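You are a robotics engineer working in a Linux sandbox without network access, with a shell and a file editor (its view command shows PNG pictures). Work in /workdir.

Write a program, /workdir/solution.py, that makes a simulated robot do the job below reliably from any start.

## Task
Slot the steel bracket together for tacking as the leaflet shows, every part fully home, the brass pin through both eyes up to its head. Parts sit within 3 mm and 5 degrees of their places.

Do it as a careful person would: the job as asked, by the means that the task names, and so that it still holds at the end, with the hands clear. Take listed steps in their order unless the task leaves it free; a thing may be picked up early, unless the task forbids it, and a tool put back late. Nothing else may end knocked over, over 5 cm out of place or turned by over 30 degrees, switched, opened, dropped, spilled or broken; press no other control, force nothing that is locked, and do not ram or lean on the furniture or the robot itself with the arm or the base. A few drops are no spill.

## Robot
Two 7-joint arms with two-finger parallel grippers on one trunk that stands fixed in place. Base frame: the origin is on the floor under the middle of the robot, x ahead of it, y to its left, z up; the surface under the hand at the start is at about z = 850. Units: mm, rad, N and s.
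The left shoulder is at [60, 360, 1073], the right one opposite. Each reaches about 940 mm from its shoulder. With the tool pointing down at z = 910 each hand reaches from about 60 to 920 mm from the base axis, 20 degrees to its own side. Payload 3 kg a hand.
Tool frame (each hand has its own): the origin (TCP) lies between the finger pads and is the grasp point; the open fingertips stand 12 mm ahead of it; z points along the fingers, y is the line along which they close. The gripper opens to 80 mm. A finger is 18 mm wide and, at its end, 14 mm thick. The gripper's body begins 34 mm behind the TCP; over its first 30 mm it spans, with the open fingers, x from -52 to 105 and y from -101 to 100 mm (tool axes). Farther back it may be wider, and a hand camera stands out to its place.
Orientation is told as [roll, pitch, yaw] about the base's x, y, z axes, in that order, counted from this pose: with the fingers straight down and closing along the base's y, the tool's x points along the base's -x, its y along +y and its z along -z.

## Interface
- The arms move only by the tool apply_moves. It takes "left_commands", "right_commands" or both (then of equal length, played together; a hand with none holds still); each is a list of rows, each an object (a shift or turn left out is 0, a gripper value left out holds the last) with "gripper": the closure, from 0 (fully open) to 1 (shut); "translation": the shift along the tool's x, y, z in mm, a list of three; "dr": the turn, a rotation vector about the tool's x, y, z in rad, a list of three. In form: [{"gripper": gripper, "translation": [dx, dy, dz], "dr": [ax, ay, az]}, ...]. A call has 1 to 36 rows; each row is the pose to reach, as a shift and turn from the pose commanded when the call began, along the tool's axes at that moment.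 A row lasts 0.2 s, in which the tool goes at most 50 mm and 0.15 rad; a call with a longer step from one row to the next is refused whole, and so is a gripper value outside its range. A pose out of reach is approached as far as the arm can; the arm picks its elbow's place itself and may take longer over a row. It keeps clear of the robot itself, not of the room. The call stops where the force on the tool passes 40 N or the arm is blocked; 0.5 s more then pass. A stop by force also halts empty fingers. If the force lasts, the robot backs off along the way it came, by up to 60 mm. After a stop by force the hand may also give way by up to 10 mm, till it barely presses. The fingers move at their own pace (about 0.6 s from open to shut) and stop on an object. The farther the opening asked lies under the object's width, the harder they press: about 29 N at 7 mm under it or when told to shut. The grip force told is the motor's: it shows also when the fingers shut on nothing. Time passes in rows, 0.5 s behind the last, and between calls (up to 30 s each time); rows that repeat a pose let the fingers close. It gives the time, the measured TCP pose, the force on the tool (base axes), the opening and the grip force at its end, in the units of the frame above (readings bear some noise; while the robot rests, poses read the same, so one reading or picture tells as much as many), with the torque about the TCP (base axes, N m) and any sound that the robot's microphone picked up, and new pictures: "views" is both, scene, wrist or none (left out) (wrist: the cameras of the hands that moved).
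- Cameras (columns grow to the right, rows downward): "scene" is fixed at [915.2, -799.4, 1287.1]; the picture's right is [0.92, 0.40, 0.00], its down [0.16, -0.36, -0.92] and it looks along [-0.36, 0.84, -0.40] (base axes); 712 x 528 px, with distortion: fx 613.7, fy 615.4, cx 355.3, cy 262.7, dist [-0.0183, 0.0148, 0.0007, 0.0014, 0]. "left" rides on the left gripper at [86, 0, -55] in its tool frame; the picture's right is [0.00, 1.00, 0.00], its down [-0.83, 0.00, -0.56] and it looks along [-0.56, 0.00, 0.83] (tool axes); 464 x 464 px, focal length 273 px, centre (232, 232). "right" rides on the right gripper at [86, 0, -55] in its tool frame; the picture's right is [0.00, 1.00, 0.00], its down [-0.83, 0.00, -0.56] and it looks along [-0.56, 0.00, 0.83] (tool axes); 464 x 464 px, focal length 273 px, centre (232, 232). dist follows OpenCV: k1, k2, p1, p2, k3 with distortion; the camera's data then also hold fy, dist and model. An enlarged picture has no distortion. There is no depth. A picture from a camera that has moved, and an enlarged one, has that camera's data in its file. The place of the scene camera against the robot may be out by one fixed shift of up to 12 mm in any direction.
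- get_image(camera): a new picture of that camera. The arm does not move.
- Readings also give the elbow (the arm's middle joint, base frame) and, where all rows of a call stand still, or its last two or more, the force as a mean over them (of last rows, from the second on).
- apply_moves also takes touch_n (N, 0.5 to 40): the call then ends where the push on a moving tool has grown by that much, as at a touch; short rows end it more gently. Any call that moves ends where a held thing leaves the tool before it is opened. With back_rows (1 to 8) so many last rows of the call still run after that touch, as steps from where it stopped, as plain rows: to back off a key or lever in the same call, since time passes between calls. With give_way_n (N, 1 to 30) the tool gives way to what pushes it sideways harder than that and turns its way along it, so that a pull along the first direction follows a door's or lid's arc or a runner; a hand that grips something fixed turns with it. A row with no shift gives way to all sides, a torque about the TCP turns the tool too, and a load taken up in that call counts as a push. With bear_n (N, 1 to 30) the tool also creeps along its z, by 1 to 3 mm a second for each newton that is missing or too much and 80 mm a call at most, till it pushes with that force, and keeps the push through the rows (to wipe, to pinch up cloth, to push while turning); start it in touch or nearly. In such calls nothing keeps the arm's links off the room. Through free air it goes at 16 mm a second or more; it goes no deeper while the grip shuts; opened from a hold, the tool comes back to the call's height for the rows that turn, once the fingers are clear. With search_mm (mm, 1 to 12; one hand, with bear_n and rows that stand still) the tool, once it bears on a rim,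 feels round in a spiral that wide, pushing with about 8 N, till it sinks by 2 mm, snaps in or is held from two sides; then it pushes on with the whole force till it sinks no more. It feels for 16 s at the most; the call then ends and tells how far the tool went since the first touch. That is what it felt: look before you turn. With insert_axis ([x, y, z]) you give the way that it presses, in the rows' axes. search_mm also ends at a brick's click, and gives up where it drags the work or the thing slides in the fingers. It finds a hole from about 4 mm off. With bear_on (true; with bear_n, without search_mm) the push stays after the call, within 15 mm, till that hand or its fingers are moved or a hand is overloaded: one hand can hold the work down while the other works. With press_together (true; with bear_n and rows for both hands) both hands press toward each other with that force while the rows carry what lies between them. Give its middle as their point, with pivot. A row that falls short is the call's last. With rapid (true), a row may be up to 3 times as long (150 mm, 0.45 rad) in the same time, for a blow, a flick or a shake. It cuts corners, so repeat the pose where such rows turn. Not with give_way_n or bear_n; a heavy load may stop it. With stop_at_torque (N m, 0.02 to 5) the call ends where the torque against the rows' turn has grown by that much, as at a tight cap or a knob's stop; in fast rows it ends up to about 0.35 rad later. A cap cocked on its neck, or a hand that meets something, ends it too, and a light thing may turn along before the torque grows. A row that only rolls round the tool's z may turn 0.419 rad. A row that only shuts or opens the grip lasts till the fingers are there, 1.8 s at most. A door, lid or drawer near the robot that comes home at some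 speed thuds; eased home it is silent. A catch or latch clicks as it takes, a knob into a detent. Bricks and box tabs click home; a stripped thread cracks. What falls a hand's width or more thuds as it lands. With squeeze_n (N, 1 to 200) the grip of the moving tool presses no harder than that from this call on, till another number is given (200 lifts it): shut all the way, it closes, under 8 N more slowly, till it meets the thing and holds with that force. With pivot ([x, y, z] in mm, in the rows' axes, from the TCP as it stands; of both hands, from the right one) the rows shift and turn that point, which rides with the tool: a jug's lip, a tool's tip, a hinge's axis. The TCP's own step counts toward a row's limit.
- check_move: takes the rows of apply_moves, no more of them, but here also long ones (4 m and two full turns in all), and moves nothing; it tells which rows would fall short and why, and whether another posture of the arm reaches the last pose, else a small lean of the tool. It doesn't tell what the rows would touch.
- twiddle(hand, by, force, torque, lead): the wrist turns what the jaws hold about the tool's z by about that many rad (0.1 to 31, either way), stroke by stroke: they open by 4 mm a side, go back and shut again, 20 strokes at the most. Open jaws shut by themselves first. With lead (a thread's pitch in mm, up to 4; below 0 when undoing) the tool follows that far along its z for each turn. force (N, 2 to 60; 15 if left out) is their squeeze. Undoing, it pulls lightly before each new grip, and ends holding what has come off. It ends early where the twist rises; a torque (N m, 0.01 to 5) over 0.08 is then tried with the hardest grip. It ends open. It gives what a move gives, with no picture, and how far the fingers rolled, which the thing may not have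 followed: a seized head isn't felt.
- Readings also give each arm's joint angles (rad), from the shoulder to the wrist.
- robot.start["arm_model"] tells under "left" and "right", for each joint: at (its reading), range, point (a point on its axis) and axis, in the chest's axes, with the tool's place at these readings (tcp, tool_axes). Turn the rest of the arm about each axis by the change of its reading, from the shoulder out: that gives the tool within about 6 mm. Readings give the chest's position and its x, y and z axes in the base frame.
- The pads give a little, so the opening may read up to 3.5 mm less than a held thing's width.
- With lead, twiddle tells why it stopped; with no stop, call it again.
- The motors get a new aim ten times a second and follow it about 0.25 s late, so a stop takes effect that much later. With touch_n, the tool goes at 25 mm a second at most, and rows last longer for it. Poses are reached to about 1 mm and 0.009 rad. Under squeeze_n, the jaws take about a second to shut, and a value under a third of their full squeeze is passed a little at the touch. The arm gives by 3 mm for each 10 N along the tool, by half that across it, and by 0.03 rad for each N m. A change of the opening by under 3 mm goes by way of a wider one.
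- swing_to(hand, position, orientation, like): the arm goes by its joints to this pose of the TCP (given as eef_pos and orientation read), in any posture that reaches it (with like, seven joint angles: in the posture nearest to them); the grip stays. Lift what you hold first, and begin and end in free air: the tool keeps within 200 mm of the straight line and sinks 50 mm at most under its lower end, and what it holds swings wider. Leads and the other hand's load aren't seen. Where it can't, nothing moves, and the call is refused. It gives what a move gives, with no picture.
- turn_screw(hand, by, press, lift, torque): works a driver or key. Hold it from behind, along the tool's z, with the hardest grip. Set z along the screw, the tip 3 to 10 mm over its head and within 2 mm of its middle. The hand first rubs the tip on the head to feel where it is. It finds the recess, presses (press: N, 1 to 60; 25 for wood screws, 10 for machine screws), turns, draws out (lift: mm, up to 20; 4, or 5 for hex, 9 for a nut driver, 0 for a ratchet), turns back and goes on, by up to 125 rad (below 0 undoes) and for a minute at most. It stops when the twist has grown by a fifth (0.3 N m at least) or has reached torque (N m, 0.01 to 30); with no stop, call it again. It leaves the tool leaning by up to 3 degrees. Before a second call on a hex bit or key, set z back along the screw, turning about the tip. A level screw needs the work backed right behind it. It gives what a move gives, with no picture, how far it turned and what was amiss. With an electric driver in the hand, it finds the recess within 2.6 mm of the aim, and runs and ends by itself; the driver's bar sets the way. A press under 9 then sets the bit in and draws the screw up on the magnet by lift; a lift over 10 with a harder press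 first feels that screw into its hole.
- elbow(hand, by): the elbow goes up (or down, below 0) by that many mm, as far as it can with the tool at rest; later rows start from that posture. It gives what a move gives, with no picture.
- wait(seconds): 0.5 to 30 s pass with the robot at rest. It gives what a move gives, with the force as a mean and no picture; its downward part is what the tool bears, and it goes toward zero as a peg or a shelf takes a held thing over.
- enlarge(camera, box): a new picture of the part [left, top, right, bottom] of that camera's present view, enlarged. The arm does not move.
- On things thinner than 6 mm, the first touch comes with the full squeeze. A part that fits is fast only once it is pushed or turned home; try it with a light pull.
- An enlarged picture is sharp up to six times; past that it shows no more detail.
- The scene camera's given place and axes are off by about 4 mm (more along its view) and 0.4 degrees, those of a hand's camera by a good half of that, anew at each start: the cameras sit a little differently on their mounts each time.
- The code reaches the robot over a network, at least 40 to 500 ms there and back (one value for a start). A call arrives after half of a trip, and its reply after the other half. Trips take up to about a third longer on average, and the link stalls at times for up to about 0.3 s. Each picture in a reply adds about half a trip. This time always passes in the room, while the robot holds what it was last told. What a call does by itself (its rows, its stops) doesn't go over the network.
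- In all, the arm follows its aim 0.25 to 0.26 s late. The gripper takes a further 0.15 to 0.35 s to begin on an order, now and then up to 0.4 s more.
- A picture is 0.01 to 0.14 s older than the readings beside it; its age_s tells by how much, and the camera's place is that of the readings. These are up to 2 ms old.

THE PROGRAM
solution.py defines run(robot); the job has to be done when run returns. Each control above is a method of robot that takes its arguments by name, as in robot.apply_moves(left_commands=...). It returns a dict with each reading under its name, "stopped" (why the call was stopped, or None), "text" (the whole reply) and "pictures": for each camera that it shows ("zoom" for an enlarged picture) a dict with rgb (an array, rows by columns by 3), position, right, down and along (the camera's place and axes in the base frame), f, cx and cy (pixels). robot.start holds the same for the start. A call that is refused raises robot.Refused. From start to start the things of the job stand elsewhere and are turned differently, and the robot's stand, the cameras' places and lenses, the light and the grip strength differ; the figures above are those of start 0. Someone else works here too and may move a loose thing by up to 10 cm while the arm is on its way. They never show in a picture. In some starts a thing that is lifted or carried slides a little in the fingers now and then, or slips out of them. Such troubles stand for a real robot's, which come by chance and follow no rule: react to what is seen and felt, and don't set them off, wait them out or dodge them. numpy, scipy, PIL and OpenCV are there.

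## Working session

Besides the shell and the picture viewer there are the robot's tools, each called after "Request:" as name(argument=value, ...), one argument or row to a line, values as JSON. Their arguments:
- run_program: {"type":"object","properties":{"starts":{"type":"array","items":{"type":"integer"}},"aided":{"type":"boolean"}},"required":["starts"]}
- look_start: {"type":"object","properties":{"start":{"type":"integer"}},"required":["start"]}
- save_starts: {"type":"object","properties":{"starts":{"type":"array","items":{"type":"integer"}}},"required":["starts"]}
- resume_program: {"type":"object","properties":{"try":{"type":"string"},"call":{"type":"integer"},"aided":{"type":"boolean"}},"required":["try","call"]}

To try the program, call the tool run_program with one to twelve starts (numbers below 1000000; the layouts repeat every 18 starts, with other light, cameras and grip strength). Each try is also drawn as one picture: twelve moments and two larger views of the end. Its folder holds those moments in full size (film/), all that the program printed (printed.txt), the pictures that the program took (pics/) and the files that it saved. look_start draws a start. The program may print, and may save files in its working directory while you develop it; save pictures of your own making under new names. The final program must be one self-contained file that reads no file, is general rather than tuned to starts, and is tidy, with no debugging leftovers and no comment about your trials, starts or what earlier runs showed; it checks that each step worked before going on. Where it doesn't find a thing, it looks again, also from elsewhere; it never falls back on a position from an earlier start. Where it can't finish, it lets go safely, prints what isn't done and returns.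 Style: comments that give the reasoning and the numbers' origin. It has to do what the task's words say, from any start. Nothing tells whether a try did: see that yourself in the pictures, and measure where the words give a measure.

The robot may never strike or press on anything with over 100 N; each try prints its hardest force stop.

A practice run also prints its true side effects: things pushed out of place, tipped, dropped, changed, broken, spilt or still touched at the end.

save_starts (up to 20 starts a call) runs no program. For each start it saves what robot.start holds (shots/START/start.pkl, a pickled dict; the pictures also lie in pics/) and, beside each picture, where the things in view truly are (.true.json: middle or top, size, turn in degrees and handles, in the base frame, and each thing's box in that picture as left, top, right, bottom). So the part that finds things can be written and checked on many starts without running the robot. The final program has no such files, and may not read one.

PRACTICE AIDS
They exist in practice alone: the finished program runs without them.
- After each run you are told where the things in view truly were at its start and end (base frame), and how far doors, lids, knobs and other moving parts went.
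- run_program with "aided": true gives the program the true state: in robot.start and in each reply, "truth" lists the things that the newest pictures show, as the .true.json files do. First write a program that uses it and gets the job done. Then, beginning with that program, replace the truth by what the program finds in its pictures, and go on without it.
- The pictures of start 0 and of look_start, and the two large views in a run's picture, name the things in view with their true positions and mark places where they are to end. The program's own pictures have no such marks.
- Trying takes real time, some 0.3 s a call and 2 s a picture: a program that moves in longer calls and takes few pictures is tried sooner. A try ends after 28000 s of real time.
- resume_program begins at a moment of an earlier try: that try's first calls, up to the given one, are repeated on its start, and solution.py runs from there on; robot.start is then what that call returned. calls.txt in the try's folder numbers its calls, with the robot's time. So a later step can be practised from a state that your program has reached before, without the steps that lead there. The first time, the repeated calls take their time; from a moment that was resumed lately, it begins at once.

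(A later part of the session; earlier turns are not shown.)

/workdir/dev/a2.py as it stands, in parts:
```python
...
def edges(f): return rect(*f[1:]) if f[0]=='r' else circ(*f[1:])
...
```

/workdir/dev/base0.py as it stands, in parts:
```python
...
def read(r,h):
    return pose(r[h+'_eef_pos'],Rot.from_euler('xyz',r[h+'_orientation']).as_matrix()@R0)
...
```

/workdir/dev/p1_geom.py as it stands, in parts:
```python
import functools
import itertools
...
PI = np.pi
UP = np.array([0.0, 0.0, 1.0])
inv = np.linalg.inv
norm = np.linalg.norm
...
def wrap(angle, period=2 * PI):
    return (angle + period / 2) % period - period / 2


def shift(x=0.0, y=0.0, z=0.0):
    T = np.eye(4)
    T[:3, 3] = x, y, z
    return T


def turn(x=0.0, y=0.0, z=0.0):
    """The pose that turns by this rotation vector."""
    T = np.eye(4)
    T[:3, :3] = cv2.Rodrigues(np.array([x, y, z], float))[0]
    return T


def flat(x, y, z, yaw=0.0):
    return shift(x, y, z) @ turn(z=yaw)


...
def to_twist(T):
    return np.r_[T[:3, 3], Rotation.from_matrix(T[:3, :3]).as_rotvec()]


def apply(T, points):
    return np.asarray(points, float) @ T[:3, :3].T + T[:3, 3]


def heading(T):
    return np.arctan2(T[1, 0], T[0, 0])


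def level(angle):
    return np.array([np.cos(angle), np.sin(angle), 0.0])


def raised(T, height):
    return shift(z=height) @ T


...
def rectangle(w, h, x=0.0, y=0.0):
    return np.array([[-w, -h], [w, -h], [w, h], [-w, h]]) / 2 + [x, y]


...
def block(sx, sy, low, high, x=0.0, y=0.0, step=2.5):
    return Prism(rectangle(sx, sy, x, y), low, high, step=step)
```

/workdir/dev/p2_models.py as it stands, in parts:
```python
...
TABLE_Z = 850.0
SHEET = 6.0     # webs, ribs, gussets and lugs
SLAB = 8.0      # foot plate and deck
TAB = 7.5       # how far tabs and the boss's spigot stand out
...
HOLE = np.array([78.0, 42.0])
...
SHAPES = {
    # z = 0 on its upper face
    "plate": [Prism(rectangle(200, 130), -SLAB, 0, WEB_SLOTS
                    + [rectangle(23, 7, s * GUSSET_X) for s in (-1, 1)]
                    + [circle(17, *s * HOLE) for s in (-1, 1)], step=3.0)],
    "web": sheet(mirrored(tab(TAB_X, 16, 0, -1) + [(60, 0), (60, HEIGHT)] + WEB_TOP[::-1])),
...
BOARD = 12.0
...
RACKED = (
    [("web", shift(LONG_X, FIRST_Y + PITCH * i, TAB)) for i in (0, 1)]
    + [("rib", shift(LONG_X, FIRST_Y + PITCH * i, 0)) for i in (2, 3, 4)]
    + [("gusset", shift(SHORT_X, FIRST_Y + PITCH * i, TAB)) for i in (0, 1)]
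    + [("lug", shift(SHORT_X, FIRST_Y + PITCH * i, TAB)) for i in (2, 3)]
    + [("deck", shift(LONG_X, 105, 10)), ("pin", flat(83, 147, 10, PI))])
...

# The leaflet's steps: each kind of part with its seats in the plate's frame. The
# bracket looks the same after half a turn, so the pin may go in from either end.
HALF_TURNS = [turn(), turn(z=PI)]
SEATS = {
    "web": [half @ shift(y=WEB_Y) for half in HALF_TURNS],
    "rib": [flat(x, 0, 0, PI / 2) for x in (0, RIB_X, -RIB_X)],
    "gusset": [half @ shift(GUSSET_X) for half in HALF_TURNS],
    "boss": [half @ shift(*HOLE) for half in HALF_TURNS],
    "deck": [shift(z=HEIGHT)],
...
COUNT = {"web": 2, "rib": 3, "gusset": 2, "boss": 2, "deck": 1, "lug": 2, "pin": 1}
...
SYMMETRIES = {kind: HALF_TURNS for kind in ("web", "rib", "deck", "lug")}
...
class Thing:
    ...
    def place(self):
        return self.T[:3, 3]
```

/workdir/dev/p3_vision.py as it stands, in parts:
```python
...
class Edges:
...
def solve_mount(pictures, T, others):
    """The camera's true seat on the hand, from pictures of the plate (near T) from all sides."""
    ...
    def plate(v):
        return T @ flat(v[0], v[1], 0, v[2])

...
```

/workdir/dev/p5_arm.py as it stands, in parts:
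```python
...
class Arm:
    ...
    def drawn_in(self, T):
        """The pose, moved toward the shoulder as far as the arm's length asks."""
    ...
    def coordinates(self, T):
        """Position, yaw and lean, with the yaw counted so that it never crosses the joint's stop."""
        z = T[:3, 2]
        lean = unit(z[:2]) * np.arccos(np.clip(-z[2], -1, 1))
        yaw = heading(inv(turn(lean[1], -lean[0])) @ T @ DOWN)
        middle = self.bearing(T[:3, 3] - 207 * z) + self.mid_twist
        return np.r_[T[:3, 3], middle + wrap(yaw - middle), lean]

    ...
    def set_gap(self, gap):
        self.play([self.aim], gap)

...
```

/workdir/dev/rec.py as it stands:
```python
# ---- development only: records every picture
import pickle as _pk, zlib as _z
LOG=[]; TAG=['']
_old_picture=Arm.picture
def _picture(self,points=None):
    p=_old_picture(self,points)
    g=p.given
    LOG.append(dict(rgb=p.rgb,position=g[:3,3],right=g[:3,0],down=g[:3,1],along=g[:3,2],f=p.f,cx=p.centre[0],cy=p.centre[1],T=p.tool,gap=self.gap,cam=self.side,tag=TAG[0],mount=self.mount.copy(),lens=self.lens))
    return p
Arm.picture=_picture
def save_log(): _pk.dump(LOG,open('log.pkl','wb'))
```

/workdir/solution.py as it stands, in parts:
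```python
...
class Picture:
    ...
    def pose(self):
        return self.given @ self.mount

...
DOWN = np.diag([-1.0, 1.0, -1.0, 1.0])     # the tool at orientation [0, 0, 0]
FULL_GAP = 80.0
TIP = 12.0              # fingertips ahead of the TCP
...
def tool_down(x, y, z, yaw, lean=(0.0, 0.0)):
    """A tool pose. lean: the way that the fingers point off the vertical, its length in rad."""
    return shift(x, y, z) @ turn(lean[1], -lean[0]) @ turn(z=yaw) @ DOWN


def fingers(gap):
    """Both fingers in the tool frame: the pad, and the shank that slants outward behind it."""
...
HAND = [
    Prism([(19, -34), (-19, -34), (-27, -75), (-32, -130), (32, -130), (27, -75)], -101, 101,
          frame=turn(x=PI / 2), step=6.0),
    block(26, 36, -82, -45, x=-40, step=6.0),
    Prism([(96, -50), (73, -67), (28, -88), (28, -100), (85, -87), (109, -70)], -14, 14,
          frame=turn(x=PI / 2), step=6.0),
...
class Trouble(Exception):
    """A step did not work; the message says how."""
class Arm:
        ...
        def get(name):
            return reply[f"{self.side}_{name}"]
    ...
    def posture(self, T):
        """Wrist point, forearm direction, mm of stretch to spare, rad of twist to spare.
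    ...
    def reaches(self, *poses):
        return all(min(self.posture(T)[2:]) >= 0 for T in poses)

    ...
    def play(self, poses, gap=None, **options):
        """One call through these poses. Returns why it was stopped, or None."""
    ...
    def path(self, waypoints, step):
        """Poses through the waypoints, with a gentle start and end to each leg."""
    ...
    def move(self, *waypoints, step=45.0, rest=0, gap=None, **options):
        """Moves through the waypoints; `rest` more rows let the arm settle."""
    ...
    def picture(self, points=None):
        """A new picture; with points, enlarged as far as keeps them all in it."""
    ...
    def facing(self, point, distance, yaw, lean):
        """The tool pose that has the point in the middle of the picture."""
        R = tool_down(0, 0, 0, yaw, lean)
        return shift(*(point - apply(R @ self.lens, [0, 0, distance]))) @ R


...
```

```bash
cd /workdir/dev; cat > p6_plan.py <<'E'
# ---------------------------------------------------------------------------
# Planning: which arm takes a part, and how.
# ---------------------------------------------------------------------------
ROOMY = 20.0        # more room than this is not measured


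@functools.lru_cache(maxsize=None)
def hand_points(gap):
    return np.vstack([prism.edges[:, :3] for prism in fingers(gap) + HAND])


class Room:
    """Tells how near the hand and the wrist come to these things and to the table."""

    def __init__(self, things):
        self.things = [(thing, thing.points) for thing in things]

    def __call__(self, arm, T, gap):
        gap = round(gap)
        wrist, forearm = arm.posture(T)[:2]
        hand = apply(T, hand_points(gap))
        # The wrist and the forearm are taken as balls of 62 mm radius.
        balls = np.vstack([wrist - np.outer([0, 60, 120, 180], forearm), apply(T, [0, 0, -207])])
        points, radii = np.vstack([hand, balls]), np.r_[np.zeros(len(hand)), np.full(len(balls), 62)]
        low, high = (points - radii[:, None]).min(0) - ROOMY, (points + radii[:, None]).max(0) + ROOMY
        room = min(ROOMY, low[2] + ROOMY - TABLE_Z)
        for thing, corners in self.things:
            if (corners.max(0) < low).any() or (corners.min(0) > high).any():
                continue
            near = (points[:, 2] - radii < corners[:, 2].max() + room)
            if near.any():
                for prism in thing.shape:
                    room = min(room, (prism.distance(thing.T, points[near], room + radii[near])
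                                      - radii[near]).min())
            for prism in fingers(gap) + HAND:
                room = min(room, prism.distance(T, corners, room).min())
        return room


# A hold: where the TCP lies in the part's frame, the tool's yaw there, the width between
# the pads, and a cost that ranks the holds of one kind.
Hold = collections.namedtuple("Hold", "point yaw width cost")
HOLDS = {
    # The pads end 12 mm under the TCP and are flat up to 7 mm above it.
    "web": [Hold((0, 0, 39), 0, SHEET, 0)],
    "rib": [Hold((0, 0, 38), 0, SHEET, 0)],
    # No finger fits between a gusset and the webs, so it is held beyond their ends.
    "gusset": [Hold((7, 0, 23), yaw, SHEET, 0) for yaw in (0, PI)],
    "lug": [Hold((0, 0, 35), 0, SHEET, 0)],
    # Off its middle, so that the fingertips pass between two ribs.
    "deck": [Hold((x, 0, 7), 0, 56, 0) for x in (-15, 15)],
    # A leaning hand needs a higher hold; those beside the axis suit a boss on its side.
    "boss": [Hold((0, 0, 14), 0, 24, 0), Hold((0, 0, 17.5), 0, 24, 3)]
    + [Hold((x, 0, 10.5), 0, 24, 6) for x in (-4.5, 4.5)],
    # By the head, best with the point toward the camera.
    "pin": [Hold((-12.5, 0, 2), PI, 20, 0), Hold((-12.5, 0, 2), 0, 20, 12)],
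}
PIN_BY_ITS_ENDS = [Hold((11.5, 0, 4.5), yaw, 67, 0) for yaw in (-PI / 2, PI / 2)]
Plan = collections.namedtuple("Plan", "cost arm turned grip width goal")


def opening(width):
    """The gap for going down round a part: 8 mm to spare on each side."""
    return min(width + 16, FULL_GAP)


def lean_of(T):
    return np.arccos(np.clip(-T[2, 2], -1, 1))


def plan_transfer(arms, thing, goals, obstacles, holds=None):
    """The easiest way to bring the thing to one of the goals (poses), or None."""
    room, known = Room(obstacles), {}

    def strain(arm, T, gap):
        """The cost of going straight down to this tool pose; infinite if it cannot be done."""
        key = (arm.side, gap, (np.round(T, 2) + 0.0).tobytes())
        if key not in known:
            stretch, twist = np.min([arm.posture(raised(T, h))[2:] for h in (0, 80)], axis=0)
            spare = room(arm, T, gap) if min(stretch, twist) >= 0 else 0
            if spare > 1:
                spare = min(spare, *(room(arm, raised(T, h), gap) for h in (15, 35, 60)))
            known[key] = np.inf if spare <= 1 else (
                12 * max(0, 1 / spare - 1 / 7) + 0.1 * max(0, 20 - stretch) + 6 * max(0, 0.3 - twist))
        return known[key]

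    takes = []
    for hold, symmetry in itertools.product(holds or HOLDS[thing.kind], SYMMETRIES[thing.kind]):
        turned = thing.T @ symmetry
        for pitch in np.radians(np.arange(-140, 141, 5)):
            tool = flat(*hold.point, hold.yaw) @ turn(y=pitch) @ DOWN
            T = turned @ tool
            # Beyond 0.9 rad the hand's back would be on the table; the jaws stay level.
            if lean_of(T) < 0.9 and abs(T[2, 1]) < 0.13:
                takes.append((hold.cost + 15 * lean_of(T), turned, tool, hold.width))
    best = Plan(np.inf, *[None] * 5)
    for base, turned, tool, width in sorted(takes, key=lambda take: take[0]):
        if base >= best.cost:
            break
        for arm in arms:
            take = turned @ tool
            cost = base + 0.5 * (not arm.calibrated) + strain(arm, take, opening(width))
            for goal in goals if cost < best.cost else []:
                put = goal @ tool
                if lean_of(put) < 0.9:
                    total = cost + 5 * lean_of(put) + 0.5 * abs(arm.coordinates(put)[3] - arm.coordinates(take)[3])
                    if total < best.cost:
                        total += strain(arm, put, width + 10)
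                    if total < best.cost:
                        best = Plan(total, arm, turned, inv(tool), width, goal)
    return best if best.arm else None


# ---------------------------------------------------------------------------
# The plate is often too far off for upright hands. It is too wide to grip, so a
# fingertip hooks into one of its holes and tows it.
# ---------------------------------------------------------------------------
EASY_REACH = 750.0      # from the shoulder; an upright hand gets to 765 at carrying height
LEG = 110.0             # the fingertip creeps out of the hole over about twice this way
PLATE_RIM = np.vstack([a + np.outer(np.arange(8) / 8, b - a) for a, b in zip(
    rectangle(200, 130), np.roll(rectangle(200, 130), -1, 0))])


def towed(T, hole, route, step=12.0):
    """The plate's poses while this hole (plate frame) is drawn through the route's points.

    It trails like a cart on a shaft; 105 mm is the shaft's length as measured.
    """
    here, yaw, poses = apply(T, [*hole, 0])[:2], heading(T), []
    for there in route:
        way = np.asarray(there)[:2] - here
        count = int(norm(way) / step) + 1
        for _ in range(count):
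            here = here + way / count
            off = np.arctan2(way[1], way[0]) - yaw - np.arctan2(hole[1], hole[0])
            yaw += np.sin(off) * norm(way) / count / 105
            poses.append((*here, yaw))
    poses = np.array(poses)
    cos, sin = np.cos(poses[:, 2]), np.sin(poses[:, 2])
    poses[:, :2] -= np.c_[cos * hole[0] - sin * hole[1], sin * hole[0] + cos * hole[1]]
    return poses


def outside(poses, point, half=(100, 65)):
    """How far the point lies outside a rectangle at each of these (x, y, yaw)."""
    d, cos, sin = np.asarray(point)[:2] - poses[:, :2], np.cos(poses[:, 2]), np.sin(poses[:, 2])
    beyond = np.abs(np.c_[cos * d[:, 0] + sin * d[:, 1], cos * d[:, 1] - sin * d[:, 0]]) - half
    return norm(np.maximum(beyond, 0), axis=1) + np.minimum(beyond.max(1), 0)


def hook_pose(point, bearing, flip, roll):
    """The tool pose with one open finger's lowest edge at the point, 30 degrees aslant.

    The roll lifts the other finger 7 mm clear. The edge sinks deepest (4 mm) when
    it is 4 mm short of the hole's middle.
    """
    R = tool_down(0, 0, 0, bearing + flip, 0.52 * level(bearing)) @ turn(x=roll)
    corners = apply(R, [[x, y, TIP] for x in (-9, 9) for y in (-47.25, 47.25)])
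    return shift(*(point - 4 * level(bearing) - corners[corners[:, 2].argmin()])) @ R


E
sed -i 's/^import functools$/import collections\nimport functools/' p1_geom.py
cat > p7_bench.py <<'E'
# ---------------------------------------------------------------------------
# What is known of the bench, and moving and looking about it.
# ---------------------------------------------------------------------------
def in_plane(T, normal, slide, spin):
    """Spans for a body at T that can slide and spin in the plane with this normal."""
    along = np.abs(normal @ T[:3, :3]) > 0.8
    return np.r_[~along * slide, along * spin]


class Lost(Trouble):
    """A thing is not where it was last seen."""

    def __init__(self, thing):
        super().__init__(f"the {thing.kind} is not where it was")
        self.thing = thing


class Bench:
    def __init__(self, robot):
        self.arms = [Arm(robot, "right"), Arm(robot, "left")]
        self.rack = self.plate = None
        self.fixed, self.parts = [], []     # rack, leaflet and so on; the kit without the plate
        self.views = []

    def things(self, *but):
        return [t for t in self.fixed + [self.plate] + self.parts if t and t not in but]

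    def bodies(self, *but):
        return [t.body for t in self.things(*but) if t.kind != "fixtures"]

    # -- moving --------------------------------------------------------------
    def overhead(self, arm, T):
        """T, raised till the hand and its load are 20 mm above everything in the kit."""
        top = max([t.points[:, 2].max() for t in self.parts if t is not arm.part] + [TABLE_Z + 40])
        points = hand_points(FULL_GAP)
        if arm.part:
            points = np.vstack([points, apply(arm.grip, arm.part.edges)])
        return raised(T, max(0.0, top + 20 - apply(T, points)[:, 2].min()))

    def travel(self, arm, T, **options):
        """Goes up, across and down to T, round the leaflet if need be."""
        for other in self.arms:
            if other is not arm:
                self.stand_by(other)
        start, end = self.overhead(arm, arm.aim), self.overhead(arm, T)

        def nearer(pose):
            return shift(*-130 * level(arm.bearing(pose[:3, 3])), ) @ raised(pose, 30)
        routes = [[], [nearer(start)], [nearer(end)], [nearer(start), nearer(end)]]
        room = Room(self.things(arm.part))
        best = (-np.inf, [])
        for route in routes:
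            poses = arm.path([start] + route + [end], 60)
            poses = [arm.drawn_in(p) for p in poses if p[2, 3] > min(start[2, 3], end[2, 3]) - 1]
            best = max(best, (min(room(arm, p, arm.gap) for p in poses), route), key=lambda r: r[0])
            if best[0] > 12:
                break
        route = [start] * bool(start[2, 3] > arm.aim[2, 3] + 1) + best[1] + [end] * bool(end[2, 3] > T[2, 3] + 1)
        self.expect(arm, arm.move(*route, T, **options))

    def expect(self, arm, stopped):
        if stopped:
            raise Trouble(f"the {arm.side} arm did not get there ({stopped})")

    def stand_by(self, arm):
        """Takes the arm up and to its own side, out of the other's way."""
        rest = tool_down(380, 1.3 * arm.shoulder[1], TABLE_Z + 300, 0)
        if norm(arm.pose[:3, 3] - rest[:3, 3]) > 30:
            above = arm.drawn_in(raised(arm.aim, max(0.0, TABLE_Z + 210 - arm.aim[2, 3])))
            self.expect(arm, arm.move(self.overhead(arm, arm.aim), above, rest))

    # -- looking -------------------------------------------------------------
    def viewpoint(self, arm, point, twist, distance, leans=(0, 0.15, 0.3, 0.45, 0.6), lowest=0.0):
        """A free pose that faces the point, the hand turned by twist from the arm's line."""
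        bearing, room = arm.bearing(point), Room(self.things(arm.part))
        for further, lean in itertools.product((0, 50, 100, 150), leans):
            T = arm.facing(point, distance + further, bearing + twist, lean * level(bearing))
            if (T[2, 3] >= lowest and np.allclose(self.overhead(arm, T), T) and arm.reaches(T)
                    and room(arm, T, FULL_GAP) >= ROOMY):
                return T
        return None

    def look(self, arm, T, points=None):
        self.travel(arm, T, rest=3, gap=None if arm.part else FULL_GAP)
        return arm.picture(points)

    def calibrate(self, arm):
        """Finds the camera's true seat by looking at the plate with the hand turned all round."""
        if arm.calibrated:
            return
        pictures, sign = [], np.sign(arm.mid_twist)
        for twist, distance in ((-1.4, 230), (0, 400), (0, 220), (1.5, 230), (3.0, 230)):
            T = self.viewpoint(arm, self.plate.place, sign * twist, distance)
            if T is not None:
                pictures.append(self.look(arm, T, self.plate.points))
        solved = solve_mount(pictures, self.plate.T, self.bodies(self.plate))
        note("mount", arm.side, len(pictures), solved and to_twist(solved[0]))
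        if solved is None:
            raise Lost(self.plate)
        arm.mount[:], arm.calibrated = solved[0], True
        self.place_plate(solved[1])

    def place_plate(self, T):
        """What is seated goes with the plate."""
        for part in self.parts:
            if part.seat is not None:
                part.T = T @ inv(self.plate.T) @ part.T
        self.plate.T = T

    def sight(self, pictures, thing, slide=7.0, spin=0.08):
        """Measures a resting thing anew, near where it was. Returns how far its height seems out."""
        round_ = thing.kind == "boss" and abs(thing.T[2, 2]) > 0.8
        spans = in_plane(thing.T, UP, slide, 0 if round_ else spin)
        level_ = thing.kind in ("plate", "rack")
        slack = np.r_[[1.0] * 3, [1e-4 if level_ else 0.02] * 3]
        others = self.bodies(thing)
        T, quality = fit(pictures, thing.shape, thing.T, others, spans, slack)
        note("sight", thing.kind, to_twist(inv(thing.T) @ T), quality)
        if quality < FOUND:
            raise Lost(thing)
        if thing is self.plate:
            self.place_plate(raised(T, TABLE_Z + SLAB - T[2, 3]))
        else:
            thing.T = T
        return T

    def sight_load(self, arm, pictures):
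        """Measures how the part lies in the fingers: it may have slid between the pads."""
        part, T = arm.part, arm.pose @ arm.grip
        others, across = self.bodies(part), arm.pose[:3, 1]
        slack = (0.5, 0.5, 0.5, 0.004, 0.004, 0.004)
        near = fit(pictures, part.shape, T, others, in_plane(T, across, 2.5, 0.03), slack)
        far = fit(pictures, part.shape, T, others, in_plane(T, across, 12, 0.35), slack)
        found, quality = far if far[1] > near[1] + 0.02 else near
        note("load", part.kind, to_twist(inv(T) @ found), near[1], far[1])
        if quality < FOUND:
            raise Trouble(f"the {part.kind} cannot be made out in the fingers")
        part.T, arm.grip = found, inv(arm.pose) @ found


E
cat > p8_job.py <<'E'
# ---------------------------------------------------------------------------
# The job.
# ---------------------------------------------------------------------------
# Where a part waits for its last measurement, in its seat's frame: about 8 mm short of the
# first touch. A gusset's back meets the outer rib, so it comes down 4 mm farther out.
WAITING = {"web": (0, 0, 16), "rib": (0, 0, 58), "gusset": (4, 0, 18), "boss": (0, 0, 16),
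           "deck": (0, 0, 17), "lug": (0, 0, 16), "pin": (-55, 0, 0)}


class Job(Bench):
    def loose(self, kind=None):
        return [p for p in self.parts if p.seat is None and kind in (None, p.kind)]

    def seated(self, kind=None):
        return [p for p in self.parts if p.seat is not None and kind in (None, p.kind)]

    def free_seats(self, kind):
        return [seat for seat in SEATS[kind] if not any(p.seat is seat for p in self.seated(kind))]

    # -- taking and leaving --------------------------------------------------
    def pick(self, thing, plan):
        arm = plan.arm
        thing.T = plan.turned
        self.travel(arm, self.overhead(arm, thing.T @ inv(plan.grip)), gap=opening(plan.width), rest=3)
        self.sight([arm.picture(widened(thing.points, 12))], thing)
        take = thing.T @ inv(plan.grip)
        self.expect(arm, arm.move(self.overhead(arm, take), take, step=8, touch_n=6, rest=1))
        arm.set_gap(0)
        note("gripped", thing.kind, arm.gap, to_twist(inv(take) @ arm.pose), arm.force)
        # The pads give, so the gap may read up to 3.5 mm under the part's width.
        if not -4 < arm.gap - plan.width < 2.5:
            arm.set_gap(opening(plan.width))
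            raise Lost(thing)
        arm.part, arm.width = thing, plan.width
        # The jaws square the part up to themselves.
        seen = inv(arm.pose) @ thing.T
        arm.grip = shift(seen[0, 3] - plan.grip[0, 3], 0, seen[2, 3] - plan.grip[2, 3]) @ plan.grip
        self.expect(arm, arm.move(self.overhead(arm, arm.aim), step=15))

    def expect(self, arm, stopped):
        if arm.part and arm.gap < arm.width - 4.5:
            part, arm.part = arm.part, None
            note("DROPPED", part.kind, arm.pose[:3, 3], stopped)
            raise Lost(part)
        super().expect(arm, stopped)

    def release(self, arm):
        arm.part = None
        arm.set_gap(min(arm.width + 10, FULL_GAP))
        self.expect(arm, arm.move(raised(arm.aim, 25), self.overhead(arm, raised(arm.aim, 50)), step=15, rest=3))

    def set_down(self, arm, goal, resting):
        """Lowers the load to the goal till it touches; it will then lie as `resting`."""
        part = arm.part
        self.travel(arm, raised(goal, 15) @ inv(arm.grip), rest=3)
        self.sight_load(arm, [arm.picture(widened(part.points, 15))])
        put = goal @ inv(arm.grip)
        arm.move(raised(put, 8), raised(put, -7), step=2.5, touch_n=3)
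        self.expect(arm, None)
        note("set down", part.kind, to_twist(inv(put) @ arm.pose))
        self.release(arm)
        part.T = resting
        self.sight([arm.picture(widened(part.points, 15))], part, 10, 0.15)

    # -- putting in ----------------------------------------------------------
    def home(self, kind, seat, pictures):
        """The seat's pose as these pictures show it. Lugs and pin follow the deck, which has play."""
        T = self.sight(pictures, self.plate)
        if kind in ("lug", "pin"):
            deck = self.seated("deck")[0]
            T = self.sight(pictures, deck, 2.5, 0.02)
            T = flat(*T[:3, 3], heading(self.plate.T) + wrap(heading(T) - heading(self.plate.T), PI)) @ inv(deck.seat)
        return T @ seat

    def measure(self, arm, seat):
        """The seat and the load in pictures from one pose, so that the camera's errors cancel."""
        pictures = [arm.picture(), arm.picture(widened(arm.part.points, 10))]
        self.sight_load(arm, pictures[1:])
        return self.home(arm.part.kind, seat, pictures[:1])

    def insert(self, arm, seat):
        """Brings the load home in the seat (a pose in the plate's frame) and lets go."""
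        part = arm.part
        waiting = shift(*WAITING[part.kind])
        self.travel(arm, self.overhead(arm, self.plate.T @ seat @ waiting @ inv(arm.grip)), rest=3)
        home = self.measure(arm, seat)
        T = home @ waiting @ inv(arm.grip)
        self.expect(arm, arm.move(self.overhead(arm, T), T, step=8, touch_n=6, rest=3))
        home = self.measure(arm, seat)
        if part.kind == "pin":
            self.slide_pin(arm, home)
        else:
            self.lower(arm, home)
        home = self.measure(arm, seat)
        error = to_twist(inv(home) @ part.T)
        note("held at", error, arm.force)
        if norm(error[:3]) > 2.5:
            raise Trouble(f"the {part.kind} did not go home")
        self.release(arm)
        part.T = home
        pictures = [arm.picture()]
        home = self.home(part.kind, seat, pictures)
        self.sight(pictures, part, 2.5, 0.03)
        note("seated", part.kind, to_twist(inv(home) @ part.T))

    def lower(self, arm, home):
        def tool(x, z):
            return home @ shift(x, 0, z) @ inv(arm.grip)
        out, _, height = WAITING[arm.part.kind]
        stopped = arm.move(tool(out, height - 4), tool(out / 10, height - 6), tool(0, -9), step=2.5, touch_n=7)
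        self.expect(arm, None)
        left = arm.part.T[2, 3] - home[2, 3]
        note("touch", left, to_twist(inv(home) @ arm.part.T), arm.force, bool(stopped))
        if left > 1.5:
            arm.play([arm.aim] * 2, bear_n=14, search_mm=3, insert_axis=(-arm.aim[2, :3]).tolist())
            self.expect(arm, None)
            note("search", to_twist(inv(home) @ arm.part.T), arm.force, arm.reply["stopped"], arm.reply["text"][:400])

    def slide_pin(self, arm, home):
        def tool(x):
            return home @ shift(x) @ inv(arm.grip)
        stopped = arm.move(tool(-50), tool(0), step=2.5, touch_n=8, rest=2)
        self.expect(arm, None)
        note("pin", to_twist(inv(home) @ arm.part.T), arm.force, bool(stopped))

    # -- making room ---------------------------------------------------------
    def workable(self, T, margin=0.0):
        """Whether, with the plate at T, some upright hand gets each loose part and its seat."""
        for part in self.loose():
            seats = apply(T, [seat[:3, 3] for seat in SEATS[part.kind]])
            if part.kind == "boss":     # it can be held aslant
                fine = all(min(arm.distance(seat) for arm in self.arms) < EASY_REACH - margin for seat in seats)
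            elif part.kind == "pin":    # it is laid down on the way, so it can change hands
                fine = any(arm.distance(seats).max() < EASY_REACH - 50 - margin for arm in self.arms)
            else:
                limit = max(EASY_REACH, min(arm.distance(part.place) for arm in self.arms) + 1)
                fine = any(arm.distance(part.place) < limit and arm.distance(seats).max() < EASY_REACH - margin
                           for arm in self.arms)
            if not fine:
                return False
        return True

    def elbow_room(self, poses):
        """For plate poses (x, y, yaw): the least room to rack, leaflet, fixtures and table's edge."""
        back = inv(self.rack.T)
        cos, sin = np.cos(poses[:, 2:]), np.sin(poses[:, 2:])
        x = poses[:, :1] + cos * PLATE_RIM[:, 0] - sin * PLATE_RIM[:, 1]
        y = poses[:, 1:2] + sin * PLATE_RIM[:, 0] + cos * PLATE_RIM[:, 1]
        x, y = (back[k, 0] * x + back[k, 1] * y + back[k, 3] for k in (0, 1))
        to_rack = np.hypot(np.maximum(np.abs(x) - 120, 0), np.maximum(np.abs(y) - 170, 0))
        return np.min([to_rack, x - TABLE[0], TABLE[1] - x, y - TABLE[2], TABLE[3] - y], axis=(0, 2))

    def plan_tow(self):
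        """The hole to hook, the route for it and the plate's poses on the way; None if it may stay."""
        now = np.array([[*self.plate.place[:2], heading(self.plate.T)]])
        if self.workable(self.plate.T) and self.elbow_room(now)[0] > 10:
            return None
        best = (np.inf, None)
        for hole in (HOLE, -HOLE):
            start = apply(self.plate.T, [*hole, 0])
            if min(arm.distance(start) for arm in self.arms) > 865:
                continue
            for x, y in itertools.product(range(-80, 300, 30), range(-400, -160, 30)):
                goal = apply(self.rack.T, [x, y, 0])
                for corner in ([], [[200, y]], [[250, y]]):
                    route = [apply(self.rack.T, [*c, 0]) for c in corner] + [goal]
                    legs = norm(np.diff([start] + route, axis=0)[:, :2], axis=1)
                    cost = legs.sum() + 25 * len(corner) + min(arm.distance(start) for arm in self.arms)
                    if cost >= best[0] or legs.min() < 25:
                        continue
                    poses = towed(self.plate.T, hole, route)
                    room = self.elbow_room(poses)
                    if room.min() < min(20, self.elbow_room(now)[0] - 2) or room[-1] < 30:
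                        continue
                    if self.workable(flat(*poses[-1, :2], 0, poses[-1, 2]), 15):
                        cost += sum(120 for boss in self.loose("boss") if outside(poses, boss.place).min() < 30)
                        best = min(best, (cost, (hole, route, poses)), key=lambda b: b[0])
        return best[1]

    def tow(self, hole, route):
        """Draws the plate one leg along the route."""
        start = apply(self.plate.T, [*hole, 0])
        way = (route[0] - start) * [1, 1, 0]
        way /= np.ceil(norm(way) / LEG)
        against, room = np.arctan2(-way[1], -way[0]), Room(self.things(self.plate))
        options = []
        for arm, off, flip, roll in itertools.product(self.arms, np.arange(-6, 7) * 0.2, (PI, 0), (-0.085, 0.085)):
            T = hook_pose(start, against + off, flip, roll)
            poses = [raised(T, 60)] + [shift(*(s * way)) @ T for s in (0, 0.33, 0.67, 1)]
            if arm.reaches(*poses):
                spare = min(room(arm, p, FULL_GAP) for p in poses)
                # The fingertip itself is 8 mm above the table.
                cost = abs(off) + 0.4 * (flip == 0) + 0.3 * (not arm.calibrated) + max(0, 6 - spare)
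                options.append((cost, arm, (against + off, flip, roll), spare))
        if not options or min(options, key=lambda o: o[0])[3] < 1:
            raise Trouble("no hand can hook the plate")
        _, arm, hook, spare = min(options, key=lambda o: o[0])
        self.calibrate(arm)
        note("hook", arm.side, wrap(hook[0] - against), hook[1:], spare, way)
        self.travel(arm, self.overhead(arm, hook_pose(start, *hook)), gap=FULL_GAP, rest=3)
        self.sight([arm.picture()], self.plate)
        T = hook_pose(apply(self.plate.T, [*hole, 0]), *hook)
        self.expect(arm, arm.move(self.overhead(arm, T), raised(T, 4), step=8, touch_n=6))
        # The arm gives about 1 mm for 1.3 N there, so 12 mm press the edge in with some 12 N.
        self.expect(arm, arm.move(raised(T, -12), step=4, rest=1, pressing=True))
        note("hooked", T[2, 3] - arm.pose[2, 3], arm.force)
        end = towed(self.plate.T, hole, [start + way])[-1]
        stopped = arm.move(shift(*way) @ arm.aim, step=10, pressing=True)
        note("towed", T[2, 3] - arm.pose[2, 3], arm.force, stopped)
        self.place_plate(flat(*end[:2], TABLE_Z + SLAB, end[2]))
        self.expect(arm, arm.move(raised(arm.aim, 30), self.overhead(arm, raised(arm.aim, 80)), step=20, rest=3))
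        self.sight([arm.picture()], self.plate, 20, 0.2)

    def park(self, boss, keep_off):
        """Stands the boss upright on a free spot of the table, clear of these plate poses."""
        spots = []
        for x, y in itertools.product(np.arange(TABLE[0] + 30, TABLE[1] - 30, 20), np.arange(TABLE[2] + 30, TABLE[3] - 30, 20)):
            spot = apply(self.rack.T, [x, y, 0]) * [1, 1, 0] + (TABLE_Z + TAB) * UP
            if (max(abs(x) - 120, abs(y) - 170) > 35 and outside(keep_off, spot).min() > 50
                    and all(norm(b.place - spot) > 70 for b in self.loose("boss") if b is not boss)):
                reach = min(max(arm.distance(spot), arm.distance(keep_off[-1, :2]) + 40) for arm in self.arms)
                spots.append((norm(spot - boss.place) + 3 * max(0, reach - EASY_REACH), spot))
        spots = [spot for _, spot in sorted(spots, key=lambda s: s[0])]
        for spot in itertools.islice(filter(self.bare, spots), 25):
            # A boss that lay on its side is let go a tenth of a radian aslant, and rights itself.
            goals = [shift(*spot) @ symmetry @ turn(y=tilt) for symmetry in SYMMETRIES["boss"]
                     for tilt in ([0] if boss.T[2, 2] > 0.8 else [-0.1, 0.1])]
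            plan = plan_transfer(self.arms, boss, goals, self.things(boss))
            if plan:
                note("park", plan.arm.side, plan.cost, spot, lean_of(plan.turned @ inv(plan.grip)))
                self.pick(boss, plan)
                return self.set_down(plan.arm, plan.goal, shift(*spot))
        raise Trouble("there is no way to move a boss aside")

    def make_room(self):
        """Gets the plate within reach, and the bosses off it and out of its way."""
        for _ in range(14):
            tow = self.plan_tow()
            poses = np.array([[*self.plate.place[:2], heading(self.plate.T)]])
            if tow:
                poses = np.vstack([poses, tow[2]])
            # A boss is 12 mm in radius; the fingers that take it need some 15 more.
            bosses = [b for b in self.loose("boss") if outside(poses, b.place).min() < (25 if tow else 16)]
            if bosses:
                self.park(min(bosses, key=lambda b: min(arm.distance(b.place) for arm in self.arms)), poses)
            elif tow:
                self.tow(*tow[:2])
            else:
                return
        raise Trouble("the plate could not be brought within reach")

    def relay_pin(self, pin, goals):
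        """The leaflet leaves no room to take the pin by its head, so it first goes onto empty rails."""
        best = None
        for (kind, slot), half in itertools.product(RACKED[:5], HALF_TURNS):
            # On the rails' edges the head's axis lies 22 mm above the board, the point 5 mm lower.
            goal = self.rack.T @ shift(*slot[:2, 3], 22) @ half @ shift(-11.5)
            resting = Thing("pin", goal @ shift(z=-0.3) @ turn(y=0.11))
            onward = plan_transfer(self.arms, resting, goals, self.things(pin))
            first = onward and plan_transfer(self.arms, pin, [goal], self.things(pin), PIN_BY_ITS_ENDS)
            if first and (best is None or first.cost + onward.cost < best[0]):
                best = (first.cost + onward.cost, first, resting.T)
        if best is None:
            raise Trouble("no hand gets at the pin")
        _, plan, resting = best
        self.pick(pin, plan)
        self.set_down(plan.arm, plan.goal, resting)

    # -- one step of the leaflet ---------------------------------------------
    def install(self, kind):
        self.make_room()
        seats = [(seat, seat @ symmetry) for seat in self.free_seats(kind) for symmetry in SYMMETRIES[kind]]
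        goals = [self.plate.T @ turned for _, turned in seats]
        plans = [(plan_transfer(self.arms, part, goals, self.things(part)), part) for part in self.loose(kind)]
        plans = [p for p in plans if p[0]]
        if not plans:
            part = self.loose(kind)[0]
            if kind == "pin":
                return self.relay_pin(part, goals)
            if kind == "boss":
                return self.park(part, np.array([[*self.plate.place[:2], heading(self.plate.T)]]))
            raise Trouble(f"no hand can bring a {kind} to its seat")
        plan, part = min(plans, key=lambda p: p[0].cost)
        seat, turned = next(s for s, goal in zip(seats, goals) if goal is plan.goal)
        note("PLAN", kind, plan.arm.side, plan.cost, lean_of(plan.goal @ inv(plan.grip)))
        self.calibrate(plan.arm)
        self.pick(part, plan)
        self.insert(plan.arm, turned)
        part.seat = seat

    def assemble(self):
        self.survey()
        for kind, count in COUNT.items():
            while len(self.seated(kind)) < count:
                self.install(kind)


E
python3 - <<'E'
s=open('/workdir/dev/p1_geom.py').read()
s=s.replace('''def raised(T, height):''','''def widened(points, margin):
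    """The corners of the points' box, grown by the margin."""
    return np.array(list(itertools.product(*zip(points.min(0) - margin, points.max(0) + margin))))


def raised(T, height):''')
open('/workdir/dev/p1_geom.py','w').write(s)
s=open('/workdir/dev/p2_models.py').read()
s=s.replace('''
# The leaflet's steps''','''# The bare table round the rack, as least and greatest x and y in the rack's frame. Beyond
# its x stand the bench's own clamp and work, up to 195 mm high; the hands keep out of there.
TABLE = (-130.0, 425.0, -450.0, 180.0)
SHAPES["fixtures"] = [block(300, 260, -BOARD, 195 - BOARD, TABLE[1] + 150, -130, step=15.0)]

# The leaflet's steps''')
open('/workdir/dev/p2_models.py','w').write(s)
E
cat > aid.py <<'E'
# ---- development only
def _fmt(v):
    if isinstance(v,np.ndarray): return np.array2string(v,precision=3 if len(v)==6 else 1,suppress_small=True,max_line_width=200,formatter={'float_kind':lambda x:('%.3f'%x if abs(x)<.4 else '%.1f'%x)})
    if isinstance(v,(float,np.floating)): return '%.2f'%v
    return str(v)
NOTES=[]
def note(*a):
    NOTES.append(f'[{len(LOG)}] '+' '.join(map(_fmt,a)))
def truths(robot):
    out={}
    for c in ('scene',):
        tr=robot.get_image(camera=c)['truth']; tr=tr['things'] if isinstance(tr,dict) else tr
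        for t in tr: out[t['name'],tuple(t['centre'])]=t
    return list(out.values())
def survey_aided(self):
    robot=self.arms[0].robot; R,L=self.arms
    TAG[0]='survey'
    for arm,spots in ((L,[(520,100),(750,100)]),(R,[(560,0),(620,-300),(800,-150)])):
        for x,y in spots:
            T=self.viewpoint(arm,np.array([x,y,TABLE_Z]),0,420,(-.3,-.15,0,.1),TABLE_Z+290)
            self.views.append(self.look(arm,T))
    TAG[0]=''
    self.stand_by(R)
    tr=truths(robot); get=lambda n:[t for t in tr if n in t['name']]
    yaw=np.radians(get('web')[0]['yaw']); pin=get('pin')[0]
    T=flat(*pin['centre'][:2],862,yaw)@shift(-71.5,-147)
    self.rack=Thing('rack',T); self.fixed=[self.rack,Thing('leaflet',T@shift(190,195,-12)),Thing('fixtures',T)]
    t=get('foot')[0]; self.plate=Thing('plate',flat(*t['centre'][:2],858,np.radians(t['yaw'])))
    self.parts=[Thing(k,T@t) for k,t in RACKED]
    for t in get('boss'):
        if t['tilt']>45: self.parts.append(Thing('boss',flat(*t['centre'][:2],862,np.radians(t['yaw']))@turn(y=-PI/2)@shift(z=-3.5)))
        else: self.parts.append(Thing('boss',shift(*t['centre'])@shift(z=-3.5)))
    self.calibrate(R)
Job.survey=survey_aided
Job.bare=lambda self,spot:True
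def run(robot):
    import traceback
    job=Job(robot)
    try: job.assemble()
    except Exception as e:
        note('FAILED',traceback.format_exc()[-700:])
    open('notes.txt','w').write('\n'.join(NOTES)+'\n'); save_log()
    print('\n'.join(NOTES[-6:]))
E
cat > mk.sh <<'E'
cd /workdir/dev; cat p[0-9]_*.py rec.py "$@" > ../solution.py; python3 -m py_compile ../solution.py
E
sh mk.sh aid.py
```

```text
(no output)
```

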